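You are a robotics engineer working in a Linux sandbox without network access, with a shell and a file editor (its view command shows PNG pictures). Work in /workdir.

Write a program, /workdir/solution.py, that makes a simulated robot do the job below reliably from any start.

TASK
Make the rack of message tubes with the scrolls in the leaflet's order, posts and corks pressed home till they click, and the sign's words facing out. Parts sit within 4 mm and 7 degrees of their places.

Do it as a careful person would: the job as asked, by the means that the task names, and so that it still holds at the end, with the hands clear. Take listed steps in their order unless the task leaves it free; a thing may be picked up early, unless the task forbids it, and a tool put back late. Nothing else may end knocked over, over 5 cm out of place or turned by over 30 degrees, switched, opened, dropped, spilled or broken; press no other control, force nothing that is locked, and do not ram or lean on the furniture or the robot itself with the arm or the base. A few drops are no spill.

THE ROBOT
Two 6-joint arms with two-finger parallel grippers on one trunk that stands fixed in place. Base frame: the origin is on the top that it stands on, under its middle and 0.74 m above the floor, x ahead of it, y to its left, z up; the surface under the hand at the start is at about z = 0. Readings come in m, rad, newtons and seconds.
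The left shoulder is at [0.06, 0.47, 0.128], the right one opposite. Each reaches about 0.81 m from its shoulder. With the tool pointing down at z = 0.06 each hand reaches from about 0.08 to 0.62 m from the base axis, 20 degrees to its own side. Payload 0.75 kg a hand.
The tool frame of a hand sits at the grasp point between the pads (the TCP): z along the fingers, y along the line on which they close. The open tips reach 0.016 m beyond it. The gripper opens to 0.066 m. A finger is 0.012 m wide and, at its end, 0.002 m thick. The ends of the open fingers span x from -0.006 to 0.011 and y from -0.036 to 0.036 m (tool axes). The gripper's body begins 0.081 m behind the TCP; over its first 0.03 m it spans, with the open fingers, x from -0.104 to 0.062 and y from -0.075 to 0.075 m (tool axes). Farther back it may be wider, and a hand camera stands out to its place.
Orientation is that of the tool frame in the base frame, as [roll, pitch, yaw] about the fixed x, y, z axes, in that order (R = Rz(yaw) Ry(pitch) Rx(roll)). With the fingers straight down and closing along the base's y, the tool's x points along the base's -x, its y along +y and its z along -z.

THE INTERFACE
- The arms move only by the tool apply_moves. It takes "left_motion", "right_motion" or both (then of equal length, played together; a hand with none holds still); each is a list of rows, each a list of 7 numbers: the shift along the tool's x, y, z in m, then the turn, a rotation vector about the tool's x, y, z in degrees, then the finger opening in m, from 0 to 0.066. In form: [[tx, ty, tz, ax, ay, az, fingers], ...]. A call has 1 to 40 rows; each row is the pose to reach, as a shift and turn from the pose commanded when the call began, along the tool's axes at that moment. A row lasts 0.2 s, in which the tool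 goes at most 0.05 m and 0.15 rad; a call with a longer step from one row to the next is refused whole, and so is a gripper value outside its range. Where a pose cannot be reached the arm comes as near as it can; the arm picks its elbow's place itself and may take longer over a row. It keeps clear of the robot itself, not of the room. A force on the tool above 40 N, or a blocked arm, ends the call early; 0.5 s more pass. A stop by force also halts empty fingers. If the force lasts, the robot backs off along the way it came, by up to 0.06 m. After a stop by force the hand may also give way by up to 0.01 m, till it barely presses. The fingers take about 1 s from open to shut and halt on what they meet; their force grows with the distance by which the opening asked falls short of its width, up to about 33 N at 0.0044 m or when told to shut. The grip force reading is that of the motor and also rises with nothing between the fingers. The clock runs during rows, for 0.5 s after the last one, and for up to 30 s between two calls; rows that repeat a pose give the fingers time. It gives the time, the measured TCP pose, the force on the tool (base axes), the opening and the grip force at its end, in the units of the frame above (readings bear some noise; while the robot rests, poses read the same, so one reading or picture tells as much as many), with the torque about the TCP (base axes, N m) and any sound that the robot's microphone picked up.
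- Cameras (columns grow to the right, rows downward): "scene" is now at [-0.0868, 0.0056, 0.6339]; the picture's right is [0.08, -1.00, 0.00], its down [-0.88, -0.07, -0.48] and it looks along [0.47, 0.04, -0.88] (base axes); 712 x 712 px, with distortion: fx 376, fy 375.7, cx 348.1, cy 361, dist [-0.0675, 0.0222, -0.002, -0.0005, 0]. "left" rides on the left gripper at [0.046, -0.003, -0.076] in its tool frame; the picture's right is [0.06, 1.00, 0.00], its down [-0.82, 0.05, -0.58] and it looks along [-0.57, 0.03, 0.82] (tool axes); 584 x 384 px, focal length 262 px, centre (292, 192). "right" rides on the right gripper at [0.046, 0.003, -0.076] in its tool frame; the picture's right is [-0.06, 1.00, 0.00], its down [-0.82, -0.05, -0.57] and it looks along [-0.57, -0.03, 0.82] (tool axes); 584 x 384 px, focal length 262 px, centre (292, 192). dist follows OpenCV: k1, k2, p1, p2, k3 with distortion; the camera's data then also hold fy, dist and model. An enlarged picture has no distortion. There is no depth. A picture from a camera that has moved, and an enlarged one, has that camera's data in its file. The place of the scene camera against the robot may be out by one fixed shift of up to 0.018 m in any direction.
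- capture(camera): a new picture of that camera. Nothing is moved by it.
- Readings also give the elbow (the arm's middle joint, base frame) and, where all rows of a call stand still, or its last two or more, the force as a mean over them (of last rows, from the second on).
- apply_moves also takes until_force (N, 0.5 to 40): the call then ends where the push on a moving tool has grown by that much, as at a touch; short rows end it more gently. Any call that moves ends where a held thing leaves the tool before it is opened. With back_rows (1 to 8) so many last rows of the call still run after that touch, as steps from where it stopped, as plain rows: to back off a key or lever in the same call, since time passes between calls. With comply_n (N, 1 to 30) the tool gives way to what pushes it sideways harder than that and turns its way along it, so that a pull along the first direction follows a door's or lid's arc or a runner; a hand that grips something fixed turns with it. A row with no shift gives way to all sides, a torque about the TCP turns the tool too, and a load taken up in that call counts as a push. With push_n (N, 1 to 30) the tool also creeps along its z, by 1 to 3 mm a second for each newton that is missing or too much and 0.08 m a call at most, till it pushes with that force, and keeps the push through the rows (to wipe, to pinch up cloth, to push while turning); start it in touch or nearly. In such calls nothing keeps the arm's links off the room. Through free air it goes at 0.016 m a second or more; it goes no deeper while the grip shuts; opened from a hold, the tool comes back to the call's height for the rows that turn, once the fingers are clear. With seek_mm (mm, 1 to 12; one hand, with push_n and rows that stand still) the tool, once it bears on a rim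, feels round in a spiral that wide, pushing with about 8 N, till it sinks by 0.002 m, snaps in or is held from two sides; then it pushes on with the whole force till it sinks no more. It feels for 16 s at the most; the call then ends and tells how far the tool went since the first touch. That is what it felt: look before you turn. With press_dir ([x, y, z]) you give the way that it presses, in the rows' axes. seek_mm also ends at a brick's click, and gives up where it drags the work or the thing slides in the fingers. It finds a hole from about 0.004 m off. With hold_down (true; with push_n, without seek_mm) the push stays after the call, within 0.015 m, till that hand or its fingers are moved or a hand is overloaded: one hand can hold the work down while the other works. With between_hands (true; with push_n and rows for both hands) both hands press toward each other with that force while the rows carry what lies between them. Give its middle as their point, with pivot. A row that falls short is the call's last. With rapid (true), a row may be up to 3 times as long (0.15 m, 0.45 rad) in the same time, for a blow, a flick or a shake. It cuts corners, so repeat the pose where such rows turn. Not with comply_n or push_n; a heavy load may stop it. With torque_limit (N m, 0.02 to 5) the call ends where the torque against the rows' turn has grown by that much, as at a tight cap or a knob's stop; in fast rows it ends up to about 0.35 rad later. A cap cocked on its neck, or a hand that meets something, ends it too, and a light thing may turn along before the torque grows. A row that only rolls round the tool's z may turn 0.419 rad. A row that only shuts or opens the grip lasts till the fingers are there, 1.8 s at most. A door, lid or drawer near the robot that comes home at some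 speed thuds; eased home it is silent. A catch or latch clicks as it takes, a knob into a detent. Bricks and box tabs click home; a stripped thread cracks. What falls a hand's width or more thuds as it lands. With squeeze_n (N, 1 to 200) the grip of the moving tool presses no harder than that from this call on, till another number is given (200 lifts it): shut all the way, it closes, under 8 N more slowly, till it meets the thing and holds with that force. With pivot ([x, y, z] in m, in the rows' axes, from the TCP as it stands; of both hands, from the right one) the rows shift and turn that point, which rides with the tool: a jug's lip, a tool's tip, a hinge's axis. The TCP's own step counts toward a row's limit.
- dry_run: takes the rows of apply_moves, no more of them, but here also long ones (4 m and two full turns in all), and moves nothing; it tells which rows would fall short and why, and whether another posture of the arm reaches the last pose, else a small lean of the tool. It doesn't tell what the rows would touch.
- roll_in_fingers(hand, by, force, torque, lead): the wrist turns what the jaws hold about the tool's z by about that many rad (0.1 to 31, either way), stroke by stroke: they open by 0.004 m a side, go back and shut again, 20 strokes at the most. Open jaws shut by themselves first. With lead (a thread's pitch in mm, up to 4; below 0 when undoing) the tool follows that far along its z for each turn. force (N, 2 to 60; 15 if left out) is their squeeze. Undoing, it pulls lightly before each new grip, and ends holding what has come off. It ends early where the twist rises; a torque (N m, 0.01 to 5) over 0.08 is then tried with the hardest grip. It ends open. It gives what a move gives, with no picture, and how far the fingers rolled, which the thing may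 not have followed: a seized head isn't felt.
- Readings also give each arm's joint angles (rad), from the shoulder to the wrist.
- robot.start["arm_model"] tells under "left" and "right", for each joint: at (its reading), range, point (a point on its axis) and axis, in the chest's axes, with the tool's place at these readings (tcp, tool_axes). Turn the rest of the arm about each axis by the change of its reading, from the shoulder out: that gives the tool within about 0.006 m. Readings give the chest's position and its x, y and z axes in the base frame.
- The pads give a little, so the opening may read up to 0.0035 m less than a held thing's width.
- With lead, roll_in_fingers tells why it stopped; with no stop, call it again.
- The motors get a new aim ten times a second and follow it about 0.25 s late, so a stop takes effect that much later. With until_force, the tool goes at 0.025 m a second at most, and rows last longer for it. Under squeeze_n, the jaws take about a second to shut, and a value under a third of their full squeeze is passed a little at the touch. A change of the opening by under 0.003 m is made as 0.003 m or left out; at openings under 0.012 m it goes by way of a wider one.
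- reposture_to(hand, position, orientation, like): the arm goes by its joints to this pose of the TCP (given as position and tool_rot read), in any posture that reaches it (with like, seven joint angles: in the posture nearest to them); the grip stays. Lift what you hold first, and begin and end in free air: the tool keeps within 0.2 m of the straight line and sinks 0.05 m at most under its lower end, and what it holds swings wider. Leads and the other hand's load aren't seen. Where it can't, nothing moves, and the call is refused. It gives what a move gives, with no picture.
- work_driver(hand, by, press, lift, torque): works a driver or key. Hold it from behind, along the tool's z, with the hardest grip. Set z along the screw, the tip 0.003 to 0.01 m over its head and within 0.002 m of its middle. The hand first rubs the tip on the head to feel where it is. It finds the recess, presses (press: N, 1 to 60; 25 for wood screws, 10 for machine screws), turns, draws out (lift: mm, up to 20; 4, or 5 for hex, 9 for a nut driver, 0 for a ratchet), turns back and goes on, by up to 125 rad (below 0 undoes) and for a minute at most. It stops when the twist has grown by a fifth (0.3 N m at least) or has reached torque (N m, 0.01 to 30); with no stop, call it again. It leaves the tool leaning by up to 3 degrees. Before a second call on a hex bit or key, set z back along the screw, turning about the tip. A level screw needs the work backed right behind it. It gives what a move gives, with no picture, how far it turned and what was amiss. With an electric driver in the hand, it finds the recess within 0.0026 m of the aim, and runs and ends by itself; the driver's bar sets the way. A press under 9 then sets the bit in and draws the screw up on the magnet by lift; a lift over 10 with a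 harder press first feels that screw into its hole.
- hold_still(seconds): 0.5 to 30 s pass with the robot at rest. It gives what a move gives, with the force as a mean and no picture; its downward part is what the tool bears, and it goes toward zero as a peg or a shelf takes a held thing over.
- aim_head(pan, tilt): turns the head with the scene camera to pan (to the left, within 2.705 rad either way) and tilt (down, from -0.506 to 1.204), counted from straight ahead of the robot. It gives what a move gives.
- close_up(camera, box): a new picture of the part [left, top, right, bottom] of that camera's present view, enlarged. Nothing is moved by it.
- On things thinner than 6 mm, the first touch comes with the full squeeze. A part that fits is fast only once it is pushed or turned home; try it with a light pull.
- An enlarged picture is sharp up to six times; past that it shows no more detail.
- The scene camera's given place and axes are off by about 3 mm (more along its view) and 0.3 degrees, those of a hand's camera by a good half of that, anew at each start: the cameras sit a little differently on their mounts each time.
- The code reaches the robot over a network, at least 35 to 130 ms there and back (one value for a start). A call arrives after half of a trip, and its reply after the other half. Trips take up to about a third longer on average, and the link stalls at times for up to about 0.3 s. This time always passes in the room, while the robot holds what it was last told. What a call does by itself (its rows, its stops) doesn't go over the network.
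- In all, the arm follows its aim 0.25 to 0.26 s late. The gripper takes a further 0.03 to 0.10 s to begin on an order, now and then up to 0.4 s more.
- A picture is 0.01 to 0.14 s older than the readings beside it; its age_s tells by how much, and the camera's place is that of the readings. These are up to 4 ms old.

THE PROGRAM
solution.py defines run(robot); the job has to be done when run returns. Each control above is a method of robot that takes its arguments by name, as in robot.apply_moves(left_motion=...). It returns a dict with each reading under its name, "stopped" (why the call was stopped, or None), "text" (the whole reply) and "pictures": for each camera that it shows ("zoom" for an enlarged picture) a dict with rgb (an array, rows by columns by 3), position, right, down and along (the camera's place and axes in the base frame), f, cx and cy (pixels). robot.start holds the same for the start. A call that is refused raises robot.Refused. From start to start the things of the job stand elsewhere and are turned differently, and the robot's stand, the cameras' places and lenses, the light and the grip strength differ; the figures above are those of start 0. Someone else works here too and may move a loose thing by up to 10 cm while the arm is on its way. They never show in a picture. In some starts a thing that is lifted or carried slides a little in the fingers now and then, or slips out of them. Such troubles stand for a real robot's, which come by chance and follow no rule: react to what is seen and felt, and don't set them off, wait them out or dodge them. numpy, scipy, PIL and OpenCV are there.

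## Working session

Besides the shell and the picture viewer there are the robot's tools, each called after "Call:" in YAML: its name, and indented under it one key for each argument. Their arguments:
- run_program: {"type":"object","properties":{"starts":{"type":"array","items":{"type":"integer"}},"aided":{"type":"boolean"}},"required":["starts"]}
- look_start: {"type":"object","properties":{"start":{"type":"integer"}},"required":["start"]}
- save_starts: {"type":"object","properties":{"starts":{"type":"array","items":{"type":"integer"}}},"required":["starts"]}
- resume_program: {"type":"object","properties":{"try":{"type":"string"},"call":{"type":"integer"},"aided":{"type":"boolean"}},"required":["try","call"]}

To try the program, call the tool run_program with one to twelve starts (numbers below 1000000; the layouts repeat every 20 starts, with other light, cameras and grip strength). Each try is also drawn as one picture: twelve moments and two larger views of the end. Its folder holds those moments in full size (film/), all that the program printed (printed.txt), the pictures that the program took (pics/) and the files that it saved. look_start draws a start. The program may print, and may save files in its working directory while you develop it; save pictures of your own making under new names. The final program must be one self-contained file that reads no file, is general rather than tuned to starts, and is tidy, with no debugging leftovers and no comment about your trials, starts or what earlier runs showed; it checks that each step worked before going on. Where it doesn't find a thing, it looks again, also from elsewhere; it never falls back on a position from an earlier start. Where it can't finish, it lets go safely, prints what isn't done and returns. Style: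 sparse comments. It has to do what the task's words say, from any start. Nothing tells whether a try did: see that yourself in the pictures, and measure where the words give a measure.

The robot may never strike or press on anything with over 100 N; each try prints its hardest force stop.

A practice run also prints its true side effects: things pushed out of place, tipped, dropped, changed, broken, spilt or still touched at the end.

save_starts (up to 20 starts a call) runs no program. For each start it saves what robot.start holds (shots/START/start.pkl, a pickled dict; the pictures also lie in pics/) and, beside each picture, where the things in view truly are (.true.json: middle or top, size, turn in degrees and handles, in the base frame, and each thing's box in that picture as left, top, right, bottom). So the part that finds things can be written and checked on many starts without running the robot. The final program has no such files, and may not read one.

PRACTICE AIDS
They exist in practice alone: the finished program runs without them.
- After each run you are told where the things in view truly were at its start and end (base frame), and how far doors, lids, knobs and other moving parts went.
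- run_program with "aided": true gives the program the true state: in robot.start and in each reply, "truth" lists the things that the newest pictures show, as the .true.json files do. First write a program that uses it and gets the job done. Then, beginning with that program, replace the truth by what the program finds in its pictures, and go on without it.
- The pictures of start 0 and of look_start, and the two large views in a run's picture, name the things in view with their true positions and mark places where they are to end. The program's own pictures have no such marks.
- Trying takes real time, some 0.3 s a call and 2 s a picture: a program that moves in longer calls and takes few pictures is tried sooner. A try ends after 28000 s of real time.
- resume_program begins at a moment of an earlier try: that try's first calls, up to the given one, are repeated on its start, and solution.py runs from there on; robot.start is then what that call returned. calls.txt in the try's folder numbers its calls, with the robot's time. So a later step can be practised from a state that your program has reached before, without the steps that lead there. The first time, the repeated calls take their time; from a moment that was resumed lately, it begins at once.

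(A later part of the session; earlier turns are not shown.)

```bash
cd /workdir; cat src/h_hands.py src/g_site.py
```

```text
# ---------------------------------------------------------------- handling

SQUEEZE = {'post': 200, 'tube': 22, 'cork': 200, 'scroll': 10, 'plate': 200, 'sign': 200}


def rise(site, arm):
    """Lifts the hand straight up till it clears the parts."""
    hover = site.space(arm.held).hover(arm.pose, lowest(arm.held) if arm.held else 1.0)
    steps = lifted(arm.pose, np.linspace(0.01, hover[2, 3] - arm.pose[2, 3], 12))
    within = arm.joints_for(steps)[:, 2] > 0.4
    arm.line(steps[max(within.sum() - 1, 0)])


def come_over(site, arm, tool):
    low = lowest(arm.held, tool @ arm.held.seat) if arm.held else 1.0
    joints = arm.joints_for(site.space(arm.held).hover(tool, low))
    site.travel(arm, joints + lead(joints, -0.5 * SHOULDER))


def tool_for(site, arm, thing, pose, hold, care=1.0):
    cost, tools = site.space(thing).rate([arm], thing, pose, hold[None], care)
    if not np.isfinite(cost).all():
        raise NoRoom('no room for the %s hand with the %s' % (arm.side, thing.kind))
    return tools[0, 0]


def alike(kind, pose, near):
    """Of the poses that look like this one, the one turned most like the near one."""
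    R = near[:3, :3].T @ pose[:3, :3]
    spin = np.arctan2(R[0, 1] - R[1, 0], R[0, 0] + R[1, 1])
    return pose @ frame(R=turn(2, spin if kind in ROUND else np.pi * round(spin / np.pi)))


def see_hold(site, arm, *also):
    """Measures how the thing sits in the fingers, as it may have slid; gives the views."""
    thing = arm.held
    views = site.watch(thing, *also)
    open_views = [views[0].unmasked()] + views[1:]
    pads = arm.pose @ frame([PAD_X, 0, GRIP_POINT[thing.kind][1]])
    best = refit(thing, open_views, [], prior_about(thing, pads, [0.001, 0.0015, 0.001], [0.01, 0.015, 0.01]), 0.004)
    firm = pose = thing.pose

    def slide(fitting):
        prior = prior_about(thing, pads, [0.005, 0.001, 0.005], [0.015, 0.15, 0.015])
        return fitting(thing, open_views, [], prior, 0.012)

    for pitch in (0, -0.4, 0.4, -0.8, 0.8):
        thing.pose = pads @ frame(R=turn(1, pitch)) @ inv(pads) @ firm
        slid = slide(refit)
        if slid > best + (0.15 if pitch else 0.06):
            best, pose = slid, thing.pose
        if best > enough(thing, 0.5):
            break
    thing.pose = pose
    # A tube's ends look alike to the hand's camera.
    telling = thing.kind != 'tube' or views[-1].sees(carry(pose, thing.corners())).mean() > 0.25
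    if thing.kind in UNLIKE_ENDS and telling and slide(refit_ends) and thing.pose[:3, 2] @ pose[:3, 2] < 0:
        raise NoRoom('the %s is held the wrong way round' % thing.kind)
    thing.pose = pose
    return views


def see_thing(site, arm, thing):
    """A close look at a thing that is to be gripped; it may turn out to rest in another way."""
    views = site.watch(thing) if thing.kind in ROUND and not thing.bearer else [arm.look(site.things)]
    if thing.bearer:
        prior = prior_about(thing, thing.pose, [0.002, 0.002, 0.001], [0.06, 0.06, 0.01])
        borne_out = refit(thing, views, site.things, prior, 0.007)
    else:
        borne_out = refit_ends(thing, views[:1], site.things, rest_prior(thing), 0.007)
    if len(views) > 1 and borne_out < enough(thing, 0.6):
        others = [t for t in site.things + site.stands if t is not thing]
        for rival in find(views, thing.kind, 1, thing.middle[:2] + [[-0.025], [0.025]], others, thing.hue):
            if rival.edge > max(enough(thing, 0.5), support(thing, views, others) + 0.08):
                thing.pose, borne_out = rival.pose, rival.edge
    if borne_out < enough(thing, 0.5 if thing.doubtful else 0.4):
        if thing.bearer is not site.base:
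            site.forget(thing)
        raise Setback('the %s is not where it was' % thing.kind)
    thing.doubtful = False


def pick(site, arm, thing, hold):
    """Takes hold of the thing, unless a close look calls for another plan."""
    about = np.array([PAD_X, 0, GRIP_POINT[thing.kind][1]])
    tool = tool_for(site, arm, thing, thing.pose, hold)
    top, expected = carry(thing.pose, thing.corners())[:, 2].max(), thing.pose
    arm.opening = OPENING[thing.kind]
    come_over(site, arm, tool)
    arm.line(lifted(tool, top + 0.035 - tool[2, 3]))
    if thing.bearer is not site.base:
        see_thing(site, arm, thing)
    if expected[:3, 2] @ thing.pose[:3, 2] < 0.9 or norm(expected[:3, 3] - thing.at()) > 0.015:
        raise NoRoom('the %s lies otherwise than it seemed' % thing.kind)
    tool = tool_for(site, arm, thing, thing.pose, hold)
    arm.line(lifted(tool, top + 0.024 - tool[2, 3]))
    arm.line(lifted(tool, 0.002), 0.008)
    if arm.sink(tool, about, 8.0) > 0.003:
        raise Setback('the fingers met something above the %s' % thing.kind)
    arm.grip(0, squeeze_n=SQUEEZE[thing.kind])
    if not -0.0045 < arm.width - 2 * thing.radius < 0.002:
        raise Setback('the fingers missed the %s' % thing.kind)
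    arm.held = thing
    thing.rest_on(arm, tool @ hold)
    up_to_pads = frame(UP * carry(inv(hold), about[None])[0])
    grip = thing.seat @ up_to_pads
    pitch = Rotation.from_matrix(grip[:3, :3] @ hold[:3, :3].T).as_rotvec()[1]
    thing.seat = frame(grip[:3, 3] * [1, 0, 1], turn(1, pitch) @ hold[:3, :3]) @ inv(up_to_pads)


def bring(site, arm, pose, gap, care=1.0, also=()):
    """Carries the held thing to the gap above the pose, anew if it has turned in the fingers; gives two views of it."""
    thing = arm.held
    for _ in range(3):
        tool, axis = tool_for(site, arm, thing, pose, thing.seat, care), thing.seat[:3, 2]
        if norm(arm.error(tool, thing.seat[:3, 3]) * [1, 1, 0, 0.05, 0.05, 0.05]) > 0.012:
            if lowest(thing) < site.space(thing).clear - 0.01:
                rise(site, arm)
            come_over(site, arm, tool)
        elif lowest(thing) < lowest(thing, pose) + gap - 0.008:
            arm.line(lifted(arm.pose, lowest(thing, pose) + gap - lowest(thing)))
        arm.line(lifted(tool, gap))
        views = see_hold(site, arm, *also)
        if thing.seat[:3, 2] @ axis > 0.98:
            return views
    raise Setback('the %s keeps turning in the fingers' % thing.kind)


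def holding(arm, pose):
    """The tool pose, near the present one, that has the held thing at the pose."""
    return alike(arm.held.kind, pose, arm.held.pose) @ inv(arm.held.seat)


def let_go(site, arm, bearer, pose):
    thing, arm.held = arm.held, None
    thing.rest_on(bearer, pose)
    arm.relax()
    arm.grip(OPENING[thing.kind])
    rise(site, arm)


def put_down(site, arm, pose):
    thing = arm.held
    bring(site, arm, pose, 0.022)
    tool, about = holding(arm, pose), thing.seat[:3, 3]
    arm.line(lifted(tool, 0.003), 0.008)
    arm.sink(lifted(tool, -0.004), about, 2.0)
    let_go(site, arm, None, frame([*(thing.at()[:2] - pose[:2, 3]), 0]) @ pose)


def move(site, things, goal, care=1.0, regrip=False):
    """Gets one of the things into a hand that can take it to the goal, putting it down on the way where needed.

    With no goal it is stood at a free spot. Gives the hand, or None where there is no way.
    """
    for _ in range(8):
        _, thing, arm, hold, pose = plan(site, things, goal, care, regrip and things[0].bearer in site.arms)
        if thing is None:
            return None
        try:
            if not arm.held:
                pick(site, arm, thing, hold)
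                rise(site, arm)
            things, regrip = [thing], False
            if pose is not goal:
                put_down(site, arm, pose)
            if pose is goal or goal is None and thing.standing:
                return arm
        except NoRoom:
            rise(site, arm)
    return None


def fetch(site, kind, hue, goal, care):
    """Gets such a part into a hand, after taking away its neighbours if they hem it in."""
    for _ in range(4):
        in_the_way = [t for t in site.loose(kind, hue) if norm(t.middle[:2] - goal[:2, 3]) < 0.025]
        things = [arm.held for arm in site.arms if arm.held] or in_the_way or site.loose(kind, hue)
        if not things:
            raise Setback('no %s is to be seen' % kind)
        arm = things[0].kind == kind and move(site, things, goal, care, site.attempt > 1)
        if arm:
            return arm
        busy = [arm for arm in site.arms if arm.held]
        if busy:
            set_aside(site, busy[0])
        elif not things[0].bearer:
            if kind == 'scroll':
                things[0].pose = things[0].pose @ FLIPS[kind]
            near = [t for t in site.things if t.kind in ROUND and not t.bearer and t is not things[0]]
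            near = sorted((norm(t.middle - things[0].middle), i, t) for i, t in enumerate(near))
            any(move(site, [t], None) for distance, _, t in near if distance < 0.1)
    raise Setback("the %s can't be gripped as it is needed" % kind)


def put_back(site, arm):
    if not move(site, [arm.held], None):
        set_aside(site, arm)


def set_aside(site, arm):
    """Puts what the hand holds on a free spot, turned as it is."""
    thing = arm.held
    for spot, _ in site.space(thing).spots(12):
        try:
            return put_down(site, arm, frame(spot - [*thing.middle[:2], lowest(thing)]) @ thing.pose)
        except NoRoom:
            continue
    raise Setback('there is no place to put the %s down' % thing.kind)


# ---------------------------------------------------------------- the workplace

WORK_AREA = (np.array([-0.27, -0.52]), np.array([0.28, 0.54]))
# The robot's trunk and its arms' feet, in its own frame: x, y, radius, top.
ROBOT_BODY = [(0.03, 0, 0.03, 0.7), (0.03, 0, 0.055, 0.03)]
ROBOT_BODY += [(0.06, y, r, top) for y in (0.47, -0.47) for r, top in ((0.125, 0.03), (0.08, 0.2))]
# Footprints of the wall at the table's right end, and of what is kept beyond its left end.
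NEIGHBOURS = [(0, side * (TABLE_END + 0.2), 0, 0.7, 0.2, 0, top) for side, top in ((-1, 1.0), (1, 0.07))]
FLAT_THINGS = ('base', 'plate', 'tube block', 'scroll block', 'sign')
PARTS = {'post': 2, 'plate': 1, 'tube': 5, 'scroll': 5, 'cork': 5, 'sign': 1}
TUBE_SEAT = BASE_HEIGHT - POCKET_DEPTH
SEAT_HEIGHT = {'post': BASE_HEIGHT, 'plate': BASE_HEIGHT + POST_BODY, 'tube': TUBE_SEAT, 'scroll': TUBE_SEAT + 0.004,
               'cork': TUBE_SEAT + 0.076, 'sign': BASE_HEIGHT - SLOT_DEPTH}
# Where on the leaflet its fifth picture shows the scrolls' upper ends.
PRINTED_SCROLLS = np.linspace([0, 0.183, 0.150], [0, 0.128, 0.143], 5)
HEAD_POSES = ((0.0, 0.9), (0.08, 0.8), (-0.08, 1.0))
# Places of the left hand over the mat (x, y, azimuth, tilt) from which its camera surveys it.
TOUR = np.array([(-0.10, 0.22, 0, 0), (0.06, 0.25, 0, 0.1), (-0.03, 0.08, -1.5, 0.45), (0.0, 0.28, 1.4, 0),
                 (-0.02, 0.2, 2.0, -0.2)])


class Site:
    """What is known of the table, and the looking that keeps it so."""

    def __init__(self, robot):
        self.robot, self.things, self.stands = Link(robot), [], []
        self.surveys, self.attempt, self.mishaps = 0, 0, []
        self.arms = [Arm(self.robot, side) for side in ('left', 'right')]
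        self.origin = np.eye(4)

    def all(self, kind):
        return [t for t in self.things if t.kind == kind]

    def one(self, kind):
        if not self.all(kind):
            raise Setback('the %s is not to be seen' % kind)
        return self.all(kind)[0]

    def loose(self, kind, hue=None):
        """The parts at hand; doubtful ones count only after another search has found no better."""
        things = [t for t in self.all(kind) if t.bearer is not self.base and hue in (None, t.hue)]
        return [t for t in things if not t.doubtful] or things * (self.attempt > 0)

    def mounted(self, kind, y):
        return next((t for t in self.all(kind) if t.bearer is self.base and abs(t.seat[1, 3] - y) < 0.015), None)

    def place(self, kind, y=0.0):
        """Where such a part ends."""
        return self.base.pose @ frame([SLOT_X if kind == 'sign' else ROW_X, y, SEAT_HEIGHT[kind]])

    def forget(self, thing):
        """Leaves it to the next survey to find the thing."""
        thing.rest_on(None, thing.pose)
        if thing.kind in PARTS:
            self.things.remove(thing)

    def space(self, *without, ahead=False):
        """The room as it is without some things, or as it will be with the rack built."""
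        body = [(*(self.origin @ [x, y, 0, 1])[:2], 0, 0, 0, r, top) for x, y, r, top in ROBOT_BODY]
        things = [t for t in self.things if t not in without] + self.stands
        if ahead:
            things += [Thing('plate', self.place('plate'))] + [Thing('cork', self.place('cork', y)) for y in POCKETS]
        return Space(things, body + NEIGHBOURS, self.mishaps)

    def travel(self, arm, joints):
        for other in self.arms:
            if other is not arm:
                self.park(other)
        arm.sweep(self.space(arm.held).route(arm, joints))

    def park(self, arm):
        if not arm.parked:
            arm.sweep(self.space(arm.held).route(arm, arm.rest))
            arm.aim = arm.rest

    def zoom(self, points, eye):
        """An enlarged picture of the scene camera that takes in the points."""
        d = carry(inv(eye), points)
        uv = d[:, :2] / d[:, 2:]
        middle, half = (uv.min(0) + uv.max(0)) / 2, np.ptp(uv, axis=0).max() / 2
        k1, k2 = self.raw.get('dist', [0, 0])[:2]
        r2 = middle @ middle
        centre = middle * (1 + k1 * r2 + k2 * r2 ** 2) * self.raw['f'] + [self.raw['cx'], self.raw['cy']]
        size = self.raw['rgb'].shape[0]
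        half = np.clip(half * self.raw['f'], size / 12, size / 2 - 1)
        centre = np.clip(centre, half, size - half)
        box = np.r_[centre - half, centre + half].round().astype(int).tolist()
        return self.robot('close_up', camera='scene', box=box)['pictures']['zoom']

    def watch(self, *things):
        """Views of the things by the camera of the hand that is out, and last a close one by the scene camera."""
        views = [arm.look(self.things) for arm in self.arms if not arm.parked]
        points = np.vstack([carry(t.pose, t.corners()) for t in things])
        view = View(self.zoom(points.mean(0) + 1.12 * (points - points.mean(0)), self.eye), self.eye)
        for arm in self.arms:
            arm.mask(view, body=True)
        return views + [view]

    def panorama(self):
        (x0, y0), (x1, y1) = WORK_AREA
        strips = [lattice([x0, x1], [y], [0, 0.04]) for y in np.linspace(y0, y1, 7)[1::2]]
        pictures = [self.zoom(np.vstack([s, s + [0, 0.06, 0], s - [0, 0.06, 0]]), self.eye) for s in strips]
        self.scene = View(stitch(pictures, np.median([p['f'] for p in pictures])), self.eye)
        return self.scene

    def tour(self, arm):
        """Views by a hand's camera, from other places at each survey."""
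        views = []
        shift = np.sin(self.surveys * np.array([2.4, 1.3, 4.1, 0.9])) * [0.04, 0.06, 0.5, 0.1]
        for x, y, azimuth, tilt in TOUR + shift:
            joints = arm.joints_for(frame([x, y * arm.sign, 0.21], pointing(azimuth * arm.sign, tilt)))
            if arm.reaches(joints):
                self.travel(arm, joints)
                arm.play([arm.aim])
                views.append(arm.look(self.things, wide=True))
        return [view for view in views if view.located]

    def orient(self):
        """Finds the mat and the larger things, and reads the leaflet; turns the head where one of them fails."""
        for arm in self.arms:
            arm.reset()
        for pan, tilt in HEAD_POSES:
            self.robot('aim_head', pan=pan, tilt=tilt)
            self.raw = self.robot('capture', camera='scene')['pictures']['scene']
            try:
                self.find_mat()
                for kind in FLAT_THINGS:
                    self.things += find([self.scene], kind, 1, (-MAT_HALF, MAT_HALF), self.things)
                self.base = self.one('base')
                self.home = levelled(self.base.pose, MAT_TOP)
                self.stands = [Thing(kind + ' stand', levelled(self.one(kind).pose @ frame([0, y, 0]), MAT_TOP))
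                               for kind, y in (('plate', -0.06), ('plate', 0.06), ('sign', 0))]
                return self.find_scrolls()
            except SETBACKS as why:
                print('looking again:', why)
        raise Trouble("the things on the table can't be made out")

    def find_mat(self):
        stated = stated_pose(self.raw)
        view = View(self.zoom(lattice([0.12, 0.72], [-0.45, 0.45], [0, 0.1]), stated), stated)
        xs, ys = np.arange(0, 0.8, 0.003), np.arange(-0.7, 0.7, 0.003)
        cells = lattice(xs, ys, [MAT_TOP])
        teal = view.sample(view.teal * (view.green > 0.12), view.project(cells)).reshape(len(xs), len(ys)) > 0.5
        teal = cv2.morphologyEx(teal.astype('u1'), cv2.MORPH_OPEN, np.ones((3, 3)))
        count, labels, stats, _ = cv2.connectedComponentsWithStats(teal)
        if count < 2:
            raise Setback('the mat is not to be seen')
        centre, _, angle = cv2.minAreaRect(cells[labels.ravel() == 1 + stats[1:, 4].argmax(), :2].astype('f4'))
        view.pose = inv(frame([*centre, 0], turn(2, ((angle + 45) % 90 - 45) * DEG))) @ stated
        view.locate(inv(weights([0.02] * 3, [0.02] * 3)), [], (16, 8, 4, 2))
        self.eye = view.pose
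        if self.panorama().locate(inv(weights([0.01] * 3, [0.01] * 3)), [], (10, 4)) is None:
            raise Setback("the mat's grid can't be made out")
        self.eye = view.pose = self.scene.pose
        origin = self.eye @ inv(stated)
        yaw = turn(2, np.arctan2(origin[1, 0], origin[0, 0]))
        self.origin = frame((self.eye[:3, 3] - yaw @ stated[:3, 3]) * [1, 1, 0], yaw)
        for arm in self.arms:
            arm.origin = self.origin
        self.things = find_leaflet(view)

    def find_scrolls(self):
        block = self.one('scroll block')
        for scroll in in_block('scroll', None, [block]):
            upper = carry(scroll.pose, lattice([0], [-0.002, 0, 0.002], np.linspace(0.042, 0.058, 8)))
            scroll.hue = tuple(np.median(self.scene.sample(tones(self.scene), self.scene.project(upper)), 0))
            scroll.rest_on(block, scroll.pose)
            self.things.append(scroll)
        self.hues = self.in_order(np.array([t.hue for t in self.all('scroll')]))

    def in_order(self, hues):
        """Sorts the scrolls' colours as the leaflet prints them, from left to right."""
        sheet = self.one('leaflet').pose
        view = View(self.zoom(carry(sheet, PRINTED_SCROLLS), self.eye), self.eye)
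        shifts = lattice([0], *[np.arange(-0.005, 0.0051, 0.001)] * 2)
        spots = shifts[:, None, None] + PRINTED_SCROLLS[:, None] + lattice([0], [-0.001, 0, 0.001], [-0.002, 0, 0.002])
        printed = view.sample(np.dstack([view.warmth, view.green]), view.project(carry(sheet, spots))).mean(2)
        printed -= printed.mean(1, keepdims=True)
        printed, real = printed[(printed ** 2).sum((1, 2)).argmax()], hues - hues.mean(0)
        unlike = norm(printed[:, None] / printed.std() - real / real.std(), axis=2)
        order = linear_sum_assignment(unlike)[1]
        if (unlike.argmin(1) != order).sum() > 1:
            raise Setback("the scrolls' order can't be read")
        return [tuple(hues[k]) for k in order]

    def survey(self):
        """Checks the things that aren't yet in the rack, and finds anew those that are not where they were."""
        views = [self.panorama() if self.surveys else self.scene] + [v for arm in self.arms for v in self.tour(arm)]
        self.surveys += 1
        for thing in [t for t in self.things if not t.bearer and t.kind != 'leaflet']:
            if not thing.doubtful and any(
                    refit(thing, witnesses(thing, views), self.things, rest_prior(thing), reach) > enough(thing, 0.45)
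                    for reach in ((0.005,) if thing.kind in ROUND else (0.005, 0.02))):
                continue
            self.forget(thing)
            if thing.riders:
                self.retrace(thing, views)
            elif thing.kind not in PARTS:
                others = [t for t in self.things if thing not in (t, t.bearer)]
                for found in find(views, thing.kind, 1, WORK_AREA, others):
                    thing.pose = found.pose
        for kind in ('plate', 'sign', 'tube', 'post', 'cork'):
            self.search(views, kind, None, PARTS[kind] - len(self.all(kind)))
        for hue in self.hues:
            self.search(views, 'scroll', hue, 1 - sum(t.hue == hue for t in self.things))

    def retrace(self, thing, views):
        """Finds the half-built rack where it has been shifted to."""
        start, fits = thing.pose, []
        for shift in lattice(*[np.linspace(-0.1, 0.1, 9)] * 2, [0]):
            thing.pose = frame(shift) @ start
            fits.append((refit(thing, views[:1], self.things, rest_prior(thing), 0.018), thing.pose))
        thing.pose = max(fits, key=lambda f: f[0])[1]
        refit(thing, witnesses(thing, views), self.things, rest_prior(thing), 0.005)

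    def search(self, views, kind, hue, missing):
        """Looks for missing parts in one view after the other, as one may be hidden from the scene camera."""
        weak, stands = [], self.stands * (kind in ROUND)
        for lead in views:
            order = [lead] + [view for view in views if view is not lead]
            for thing in find(order, kind, missing, WORK_AREA, self.things + stands, hue) if missing > 0 else []:
                thing.doubtful = thing.score < enough(thing, TRUSTED_SCORE)
                (weak if thing.doubtful else self.things).append(thing)
                missing -= not thing.doubtful
                thing.surety = 0.1 * thing.standing
                refit_ends(thing, witnesses(thing, order), self.things, rest_prior(thing), 0.004)
        for thing in sorted(weak, key=lambda t: -t.score):
            if missing > 0 and not any(clash(views[0], thing, other) for other in self.things):
                self.things.append(thing)
                missing -= 1
```

```bash
cd /workdir; cat src/f_plan.py src/e_arm.py
```

```text
# ---------------------------------------------------------------- planning

# The height on a thing that is gripped, and the tool's z at which that point lies.
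GRIP_POINT = {'post': (0.029, 0.008), 'tube': (0.074, 0.007), 'cork': (0.0165, 0.0125), 'scroll': (0.059, 0.009),
              'plate': (0.003, 0.0125), 'sign': (0.026, 0.013)}
# The height that is gripped where the fingers come from the thing's foot.
FOOT_GRIP = {'post': 0.020, 'tube': 0.011, 'cork': 0.012, 'scroll': 0.020}
# The tool's z at which the axis lies where the fingers come from the side.
SIDE_GRIP = {'post': 0.0118, 'tube': 0.008, 'cork': 0.012, 'scroll': 0.0127}
OPENING = {'post': 0.028, 'tube': 0.035, 'cork': 0.035, 'scroll': 0.024, 'plate': 0.056, 'sign': 0.0125}
PAD_X = 0.003
PITCHES = DEG * np.array([-180, -150, -135, -120, -90, -55, -45, -35, -25, -12,
                          0, 12, 22, 32, 42, 52, 60, 90, 120, 135, 150])
TRANSFER_COST = 2.5
# With the elbow straighter than this, the joints' friction reads as a force that may stop the arm.
STRETCHED = 0.8
# By how much the middle of a route may go up, and in toward the shoulder.
DETOURS = ((0, 0), (0.02, 0), (0.04, 0.03), (0.06, 0.07), (0.08, 0.12), (0.10, 0.2), (0.02, -0.04), (0.05, -0.08))


def holds_for(kind):
    """Poses of a thing in the tool frame; at pitch 0 the fingers point at its top."""
    height, depth = GRIP_POINT[kind]
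    if kind in ROUND:
        grips = [(FOOT_GRIP[kind] if abs(p) > 2 else height, SIDE_GRIP[kind] if abs(p) > 0.5 else depth,
                  turn(1, np.pi + p)) for p in PITCHES]
    else:
        grips = [(height, depth, turn(1, np.pi + p) @ turn(2, s * np.pi / 2)) for p in PITCHES[7:14] for s in (1, -1)]
    return np.array([frame([PAD_X, 0, z], R) @ frame([0, 0, -h]) for h, z, R in grips])


def pokes_for(kind):
    """Poses of a thing in the tool frame that have the lowest corner of the shut fingers on its top."""
    turns = holds_for(kind)[:, :3, :3]
    turns = turns[turns[:, 2, 2] < -0.8]
    tips = lattice([PAD_X], [0], [FINGER_TIP]) - np.outer(np.sign(turns[:, 0, 2].round(3)), [0.005, 0, 0])
    return frame(tips, turns) @ frame([0, 0, -SOLIDS[kind][-1][2]])


def spins(kind, pose):
    """The poses that look the same as this one."""
    if kind not in ROUND:
        return pose @ frame(R=turn(2, np.array([0, np.pi] if kind == 'plate' else [0])))
    if abs(pose[2, 2]) > 0.9:
        return pose @ frame(R=turn(2, np.arange(36) * 10 * DEG))
    level = unit(np.cross(UP, pose[:3, 2]))
    flat = frame(pose[:3, 3], np.c_[np.cross(level, pose[:3, 2]), level, pose[:3, 2]])
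    return flat @ frame(R=turn(2, np.add.outer([0, 180], [0, -12, 12, -25, 25]).ravel() * DEG))


def end_on(holds):
    """The cost of holds in which the hand's camera looks along the thing, and so can't tell where its foot is."""
    return 4 * np.exp(-(norm(np.cross(holds[:, :3, 2], [-0.48, 0, 0.88]), axis=1) / 0.3) ** 2)


class Space:
    """What the grippers must keep off, the tool poses that have failed, and the height that clears the parts."""

    def __init__(self, things, fixed, mishaps):
        self.mishaps = mishaps
        self.footprints = fixed + [row for t in things for row in t.footprints()]
        self.clear = 0.022 + max([0.06] + [row[-1] for t in things if t.kind != 'leaflet' for row in t.footprints()])

    def hover(self, tools, low=1.0):
        """Raises the tool poses till the fingers and the lowest point of their load clear the parts."""
        return lifted(tools, np.maximum(self.clear - np.minimum(low, tools[..., 2, 3] - 0.018), 0.02))

    def rate(self, arms, thing, pose, holds, care=1.0):
        """For each arm and hold, the cost of coming straight down to the thing at that pose, and the best tool pose."""
        tools = spins(thing.kind, pose) @ inv(holds)[:, None]
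        hovers = self.hover(tools, lowest(thing, pose))
        cost = []
        for arm in arms:
            q, above = arm.joints_for(tools), arm.joints_for(hovers)
            ok = arm.reaches(q) & arm.reaches(above) & (abs(q - above).max(-1) < 1.2) & (tools[..., 2, 2] < -0.45)
            strain = 0.6 * q[..., 3] ** 2 + 0.04 * q[..., 5] ** 2 + np.exp((STRETCHED - above[..., 2]) / 0.1)
            turning = 0.04 * ((tools - arm.pose)[..., :3, :3] ** 2).sum((-1, -2))
            cost.append(np.where(ok, strain + turning + 2 * care * (1 + tools[..., 2, 2]), np.inf))
        cost = np.array(cost)
        for mishap in self.mishaps:
            cost += 2 * np.exp(-(((tools - mishap) * [2.5, 2.5, 4, 18]) ** 2).sum((-1, -2)))
        ok = np.isfinite(cost).any(0)
        if ok.any():
            points, margin = gripper_points(OPENING[thing.kind])
            P = carry(tools[ok], points)
            room = (distances(self.footprints, P) - margin).min(1)
            ground = (distances([(0, 0, 0, *MAT_HALF, 0, MAT_TOP), (0, 0, 0, 9, 9, 0, 0)], P) - margin).min(1)
            cost[:, ok] += np.exp(np.minimum([1.2 - room / 0.003 + 2 * (room < 0.001), -ground / 0.001], 9)).sum(0)
            cost[:, ok] += np.where((room > -0.002) & (ground > -0.0015), 0, np.inf)
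        return cost.min(-1), tools[np.arange(len(holds)), cost.argmin(-1)]

    def spots(self, count):
        """Free places well apart, in the scene camera's sight."""
        xy = lattice(np.arange(-0.22, 0.03, 0.01), np.arange(-0.37, 0.375, 0.01))
        low, high = (distances(self.footprints, np.c_[xy, np.full(len(xy), z)]) for z in (0.0, 0.05))
        worth = np.minimum(low, 0.05) + np.minimum(high, 0.06) - 0.03 * abs(xy[:, 1]) - 0.02 * (floor_at(xy) == 0)
        free = (low > 0.024) & (abs((abs(xy) - MAT_HALF).max(1)) > 0.028)
        found = []
        while free.any() and len(found) < count:
            i = np.argmax(np.where(free, worth, -1))
            found.append((np.r_[xy[i], floor_at(xy[i])], min(low[i], abs((abs(xy[i]) - MAT_HALF).max()))))
            free &= norm(xy - xy[i], axis=1) > 0.075
        return found

    def resting_poses(self, thing, upright):
        """Poses in which the thing may be put down for a while: on its foot, or else in the other ways."""
        spots = self.spots(12)
        if upright:
            return [frame(p) for p, _ in spots] if thing.kind != 'scroll' else []
        roomy = [p for p, room in spots if room > thing.length / 2 + 0.012][:4]
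        lying = [frame(p + thing.radius * UP, turn(2, a * DEG) @ turn(1, np.pi / 2)) @ frame([0, 0, -thing.length / 2])
                 for p in roomy for a in range(0, 360, 60)]
        if thing.kind == 'cork':
            return [frame(p + thing.length * UP, turn(0, np.pi)) for p in roomy] + lying
        return lying

    def route(self, arm, goal):
        """Joint vias from the arm's aim to the goal that keep the gripper and its load off the things."""
        points, margin = gripper_points(max(arm.opening, 0.03))
        if arm.held:
            load = carry(arm.held.seat, arm.held.corners())
            points, margin = np.vstack([points, load]), np.r_[margin, np.zeros(len(load))]
        best = None
        for up, inward in DETOURS:
            between = np.linspace(arm.aim, goal, 5)[1:-1]
            T = arm.tool(between)
            vias = arm.joints_for(frame(up * UP + inward * unit((arm.shoulder - T[:, :3, 3]) * [1, 1, 0])) @ T)
            vias = [between[1]] if not up else list(vias[arm.reaches(vias) & (abs(vias - between).max(1) < 1.2)])
            path = np.vstack([np.linspace(a, b, 8) for a, b in zip([arm.aim] + vias, vias + [goal])])[2:-2]
            drooping = np.array([q - lead(q, ways) for q, ways in zip(path, np.sign(np.gradient(path, axis=0)))])
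            room = (distances(self.footprints, carry(arm.tool(drooping), points)) - margin).min()
            room -= 0.01 * (~arm.unhindered(path)).sum()
            if best is None or room > best[0] + 0.002:
                best = room, vias + [goal]
            if room > 0.012:
                break
        return best[1]


def plan(site, things, goal, care=1.0, regrip=False):
    """The first move on the cheapest way of one of the things to the goal, or without one onto its foot at a free spot.

    Gives the cost, the thing, the arm, the hold and the pose to take it to.
    """
    first, arms = things[0], site.arms
    holds = holds_for(first.kind)
    # On its stand, the plate leaves room for a deeper grip.
    if first.kind == 'plate' and lowest(first) > MAT_TOP + 0.006:
        holds = lifted(holds, -0.0035)
    if first.bearer in arms:
        holds = np.vstack([holds, first.seat[None]])
        picks = np.full((1, len(arms), len(holds)), np.inf)
        picks[0, arms.index(first.bearer), -1] = 0
    else:
        picks = np.array([site.space(t).rate(arms, t, t.pose, holds)[0] for t in things])
    space = site.space(*things[:len(things) == 1])
    later = site.space(first.bearer in arms and first, ahead=True)
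    ends = [goal] if goal is not None else later.resting_poses(first, True)
    poses, costs = [], []
    for stage in range(3 if first.kind in ROUND and np.isfinite(picks).any() else 1):
        more = ends if stage == 0 else later.resting_poses(first, stage == 1)
        poses += more
        costs += [space.rate(arms, first, pose, holds, care if stage == 0 else 1.0)[0] for pose in more]
        table = np.array(costs).reshape(-1, len(arms), len(holds))
        if goal is not None and first.kind in ROUND:
            table[0] += end_on(holds)
            table[0, :, -1] += 20 * regrip
        to_go = np.where(np.arange(len(poses)) < len(ends), 0, np.inf)
        for _ in range(4):
            onward = table + to_go[:, None, None]
            via = TRANSFER_COST + (table + onward.min(0, initial=np.inf)).min((1, 2))
            to_go = np.minimum(to_go, via)
        total = picks + onward.min(0, initial=np.inf)
        if total.min() < picks.min() + (stage + 1) * (TRANSFER_COST + 1.5 * stage):
            break
    if not np.isfinite(total).any():
        return np.inf, None, None, None, None
    t, a, h = np.unravel_index(total.argmin(), total.shape)
    return total.min(), things[t], arms[a], holds[h], poses[onward[:, a, h].argmin()]


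# ---------------------------------------------------------------- the arms

UPPER_ARM, FOREARM, HAND, CRANK = 0.30594, 0.300, 0.1998, 0.1974
JOINT_LOW = np.array([-2.9, -1.7, 0.55, -1.35, 0.25, -2.9])
JOINT_HIGH = np.array([2.9, 1.15, 2.95, 1.35, 2.1, 2.9])
JOINT_STIFFNESS = np.array([43, 265, 227, 10, 37, 10.4])
# By how much a joint trails its aim: from friction, and for each metre of the hand's lever.
JOINT_FRICTION = np.array([3.7, 9.5, 6.1, 2.5, 4.9, 5.6]) * 1e-3
JOINT_SAG = np.array([0, 47, 22, 140, 48, 0]) * 1e-3
SHOULDER = np.eye(6)[1]
RUN_UP = np.array([8, 0, 0, 12, 0, 12]) * 1e-3
FINGER_TIP, WIDE_OPEN = 0.016, 0.066
# Points on the fingers' rail, the camera, the hand's overhang and the wrist.
GRIPPER_BODY = [
    np.vstack([lattice(np.linspace(-1, 1, 5) * (0.035 - 0.2 * abs(y)), [y], [-0.078, -0.105])
               for y in np.linspace(-0.075, 0.075, 11)]),
    lattice([0.030, 0.046, 0.062], [-0.015, 0, 0.015], [-0.078, -0.100]),
    np.vstack([lattice(np.linspace(-0.104, -0.032, 5), [-0.024, 0, 0.024], [-0.088]),
               lattice([-0.115, -0.032], [-0.024, 0, 0.024], [-0.110, -0.135])]),
    lattice([-0.04, 0, 0.04], [-0.04, 0, 0.04], [-0.105, -0.14, -0.18, -0.22])]
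# Spread of the errors in the joint readings, the shoulder's place, and the camera's place and turn.
CALIBRATION_PRIOR = weights([0.015] * 3, [0.05] * 3, [0.008] * 3, [0.002] * 3, [0.005] * 3)
VIEW_NOISE = inv(weights([0.0002] * 3, [0.0007] * 3))


def forward(q):
    waist = turn(2, q[..., 0])
    R = waist @ turn(1, q[..., 1] + q[..., 2])
    wrist = (waist @ turn(1, q[..., 1] + CRANK))[..., 2] * UPPER_ARM + R[..., 2] * FOREARM
    R = R @ turn(2, q[..., 3]) @ turn(1, q[..., 4]) @ turn(2, q[..., 5])
    return frame(wrist + R[..., 2] * HAND, R)


def inverse(T):
    w = T[..., :3, 3] - T[..., :3, 2] * HAND
    waist, out = np.arctan2(w[..., 1], w[..., 0]), norm(w[..., :2], axis=-1)
    bend = np.arccos(np.clip(((w ** 2).sum(-1) - UPPER_ARM ** 2 - FOREARM ** 2) / (2 * UPPER_ARM * FOREARM), -1, 1))
    upper = np.arctan2(out, w[..., 2]) - np.arctan2(FOREARM * np.sin(bend), UPPER_ARM + FOREARM * np.cos(bend))
    R = np.swapaxes(turn(2, waist) @ turn(1, upper + bend), -1, -2) @ T[..., :3, :3]
    return np.stack([waist, upper - CRANK, bend + CRANK, np.arctan2(R[..., 1, 2], R[..., 0, 2]),
                     np.arccos(np.clip(R[..., 2, 2], -1, 1)), np.arctan2(R[..., 2, 1], -R[..., 2, 0])], -1)


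def jacobian(q, about):
    return offset(forward(q + np.eye(6) * 1e-5) @ frame(about), forward(q) @ frame(about)).T / 1e-5


def lead(q, ways):
    """How far the aim runs ahead of joints that move the given ways (-1 to 1)."""
    sag = -JOINT_SAG * jacobian(q, [0, 0, -0.12])[2]
    return ways * (JOINT_FRICTION + 0.4 * abs(sag)) - sag


def pointing(azimuth, tilt=0.0, roll=0.0):
    return turn(2, azimuth) @ turn(1, np.pi - tilt) @ turn(2, roll)


def finger_points(opening, side):
    points = []
    for back in (0, 0.004, 0.009, 0.015, 0.022, 0.030, 0.040, 0.052, 0.066, 0.078):
        k = min(back / 0.066, 1)
        xs = np.linspace(-0.004 - 0.025 * k, 0.010 + 0.018 * k, 3 + int(3 * k))
        points.append(lattice(xs, side * (opening / 2 + np.array([0, 0.002 + 0.024 * k])), [FINGER_TIP - back]))
    return np.vstack(points)


def gripper_points(opening):
    """Points on the gripper's skin, and the room that each should keep."""
    points = np.vstack([finger_points(opening, -1), finger_points(opening, 1), *GRIPPER_BODY])
    return points, np.clip((FINGER_TIP - points[:, 2]) * 0.06, 0, 0.012)


class Link:
    """The robot's controls; keeps what the microphone picks up."""

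    def __init__(self, robot):
        self.robot, self.start, self.heard = robot, robot.start, ''

    def __call__(self, control, **arguments):
        try:
            reply = getattr(self.robot, control)(**arguments)
        except self.robot.Refused as why:
            raise Setback(str(why))
        self.heard += str(reply.get('heard') or '')
        return reply

    @property
    def clicked(self):
        return 'snap' in self.heard


class Arm:
    def __init__(self, robot, side):
        self.robot, self.side, self.sign = robot, side, 1 if side == 'left' else -1
        self.stand = frame([0.06, 0.47 * self.sign, 0.128])
        self.origin = np.eye(4)
        self.errors, self.covariance, self.views = np.zeros(15), inv(CALIBRATION_PRIOR), []
        self.opening, self.held = WIDE_OPEN, None
        self.read(robot.start)
        self.aim = self.joints
        self.mount = inv(self.stand @ forward(self.joints)) @ stated_pose(robot.start['pictures'][side])
        self.rest = inverse(frame([0.19, -0.02 * self.sign, 0.172], pointing(0)))

    def read(self, reply):
        R = Rotation.from_euler('xyz', reply[self.side + '_tool_rot']).as_matrix()
        self.joints = inverse(inv(self.stand) @ frame(reply[self.side + '_position'], R))
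        self.width = reply[self.side + '_gripper_width']

    def tool(self, q, errors=None):
        errors = self.errors if errors is None else errors
        return frame(errors[6:9]) @ self.origin @ self.stand @ forward(q + errors[:6])

    def camera(self, q, errors):
        return self.tool(q, errors) @ frame(errors[9:12]) @ self.mount @ frame(R=rot(errors[12:]))

    def joints_for(self, T):
        return inverse(inv(frame(self.errors[6:9]) @ self.origin @ self.stand) @ T) - self.errors[:6]

    @property
    def pose(self):
        return self.tool(self.joints)

    @property
    def shoulder(self):
        return (self.origin @ self.stand)[:3, 3] + self.errors[6:9]

    @property
    def lost(self):
        """Whether the fingers have shut on nothing where they held a thing."""
        return self.held is not None and self.width < 1.1 * self.held.radius

    @property
    def parked(self):
        return self.aim is self.rest

    def unhindered(self, q):
        """Whether the elbow keeps off the wall at the table's right end, and the forearm off the trunk."""
        trunk = -self.stand[:3, 3] @ turn(2, q[..., 0])
        wrist = UPPER_ARM * np.sin(q[..., 1] + CRANK) + FOREARM * np.sin(q[..., 1] + q[..., 2])
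        off_trunk = np.hypot(np.maximum(trunk[..., 0] - wrist, 0), trunk[..., 1]) > 0.10
        return off_trunk & (self.shoulder[1] + 0.3 * np.sin(q[..., 0]) * np.sin(q[..., 1]) > 0.062 - TABLE_END)

    def reaches(self, q):
        return ((q > JOINT_LOW) & (q < JOINT_HIGH)).all(-1) & self.unhindered(q)

    def reset(self):
        """Goes to the resting pose, after which the commanded pose is known."""
        T = self.stand @ forward(self.rest)
        self.read(self.robot('reposture_to', hand=self.side, position=T[:3, 3].tolist(),
                             orientation=Rotation.from_matrix(T[:3, :3]).as_euler('xyz').tolist()))
        self.aim = self.rest

    def play(self, aims, **options):
        """One row for each set of joints."""
        for first in range(0, len(aims), 40):
            chunk = np.array(aims[first:first + 40])
            steps = offset(inv(forward(self.aim)) @ forward(chunk), np.eye(4))
            rows = np.c_[steps[:, :3], steps[:, 3:] / DEG, np.full(len(chunk), self.opening)]
            reply = self.robot('apply_moves', **{self.side + '_motion': rows.tolist()}, **options)
            self.read(reply)
            stopped = reply['stopped'] or 'out of reach' in reply['text'] and 'the %s arm fell short' % self.side
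            self.aim = self.joints if stopped else chunk[-1]
            if stopped:
                raise Setback(stopped)

    def sweep(self, vias, step=0.035):
        """Moves the aim through the sets of joints, in rows no longer than the step."""
        aims, last = [], self.aim
        for q in vias:
            poses = forward(np.linspace(last, q, 9))
            travel = offset(poses[1:], poses[:-1])
            n = 8 * max(norm(travel[:, :3], axis=1).max() / step, norm(travel[:, 3:], axis=1).max() / 0.13)
            aims += list(np.linspace(last, q, int(n) + 2)[1:])
            last = q
        self.play(aims)

    def follow(self, path, step):
        """Takes the joints along the path, with the aim leading each by its slack."""
        aims, ways = [], np.zeros(6)
        for a, b in zip(path, path[1:]):
            before, ways = ways, np.clip(ways + (b - a) / 0.004, -1, 1)
            aims += [a + lead(a, ways)] * (not aims or bool(abs(ways - before).max() > 0.7)) + [b + lead(b, ways)]
        self.sweep(aims, step)

    def line(self, goal, step=0.012):
        change = offset(goal, self.pose)
        n = int(max(norm(change[:3]) / step, norm(change[3:]) / 0.08)) + 1
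        path = self.joints_for(nudged(self.pose, np.outer(np.arange(n + 1) / n, change)))
        if abs(np.diff(path, axis=0)).max() > 0.5:
            raise NoRoom('the %s arm has no straight way there' % self.side)
        self.follow(path, 2 * step)

    def peck(self, goal, run_up=True):
        """Rises and comes down on the goal. Joints stick in small steps, so the idle ones take a run-up."""
        top, half, near, end = self.joints_for(lifted(goal, np.array([0.011, 0.007, 0.0035, 0])))
        start = top - np.sign(end - top + 1e-6 * self.sign) * RUN_UP * run_up
        up = self.joints_for(lifted(self.pose, max(0.001, goal[2, 3] + 0.010 - self.pose[2, 3])))
        self.follow([self.joints, up, start, half, half, near, end], 0.03)
        if norm(self.error(goal, np.zeros(3))[:2]) > 0.012:
            raise Setback('the %s hand was held off its way' % self.side)

    def error(self, goal, about):
        return offset(goal @ frame(about), self.pose @ frame(about))

    def motion(self, about):
        """How a point of the tool shifts and turns with each joint."""
        return np.kron(np.eye(2), self.origin[:3, :3]) @ jacobian(self.joints + self.errors[:6], about)

    @property
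    def push(self):
        """The downward force that the shoulder has beyond its friction."""
        beyond = (self.aim - self.joints - lead(self.joints, 1))[1]
        return beyond * JOINT_STIFFNESS[1] / norm(forward(self.joints)[:2, 3])

    def sink(self, goal, about, force=4.0):
        """Lowers the tool by the shoulder; gives how far above the goal it was held up."""
        for _ in range(25):
            left = -self.error(goal, about)[2]
            if left < 0.0006 or self.push > force:
                break
            slack = max(0, (self.joints + lead(self.joints, 0.5) - self.aim)[1])
            self.play([self.aim + SHOULDER * (slack - min(0.8 * left + 0.0002, 0.004) / self.motion(about)[2, 1])])
        return left

    def bear(self, force, about, track):
        """Has a point of the tool push down with that force, on the upright through the track pose."""
        q = self.joints_for(lifted(track, -self.error(track, about)[2]))
        self.sweep([q + lead(q, SHOULDER) - force * self.motion(about)[2] / JOINT_STIFFNESS], 0.008)

    def relax(self, rows=1):
        """Stops pushing."""
        self.sweep([self.joints + lead(self.joints, 0.3 * SHOULDER)] * rows)

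    def grip(self, opening, **options):
        self.opening = opening
        self.play([self.aim], **options)

    def forearm(self):
        """Points about the forearm, in the tool frame."""
        back = (turn(2, self.joints[3]) @ turn(1, self.joints[4]) @ turn(2, self.joints[5]))[2]
        return np.vstack([lattice(*[[-0.035, 0.035]] * 3) - HAND * UP - length * back for length in (0, 0.22)])

    def mask(self, view, body=False):
        parts = [finger_points(self.width + 0.002, side) for side in (-1, 1)] + [*GRIPPER_BODY, self.forearm()] * body
        clear = np.ones_like(view.free)
        for points in parts:
            view.blot(clear, carry(self.pose, points))
        view.free = view.free * cv2.erode(clear, np.ones((7, 7)))

    def look(self, things, wide=False):
        """A picture by the hand's camera; where it shows the mat well, it also refines the calibration."""
        picture = self.robot('capture', camera=self.side)['pictures'][self.side]
        q = self.joints = inverse(inv(self.stand) @ stated_pose(picture) @ inv(self.mount))
        view = View(picture, self.camera(q, self.errors))
        self.mask(view)
        J = np.stack([offset(self.camera(q, self.errors + e * 1e-5), view.pose) for e in np.eye(15)], 1) / 1e-5
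        spread = J @ self.covariance @ J.T + 9 * VIEW_NOISE
        if np.trace(spread[3:, 3:]) > 0.012 ** 2:
            view.match_mat(spread, things)
            wide = True
        info = None if wide else view.locate(spread, things)
        if info is None:
            info = view.locate(spread + inv(weights([0.004] * 3, [0.008] * 3)), things, (12, 6, 3))
        view.located = info is not None
        if view.located:
            self.views.append((q, view.pose, np.linalg.cholesky(inv(inv(info + np.eye(6)) + VIEW_NOISE))))
            self.calibrate()
        view.pose = self.camera(q, self.errors)
        return view

    def calibrate(self):
        q, seen, root = (np.array(a) for a in zip(*self.views))

        def misfit(errors):
            return np.einsum('ni,nij->nj', offset(self.camera(q, errors), seen), root).ravel()

        for scale in (300.0, 20.0, 4.0):
            self.errors, info = solve(misfit, CALIBRATION_PRIOR / scale ** 2, scale, self.errors, 2)
        self.covariance = inv(info * scale ** 2 + CALIBRATION_PRIOR)
```

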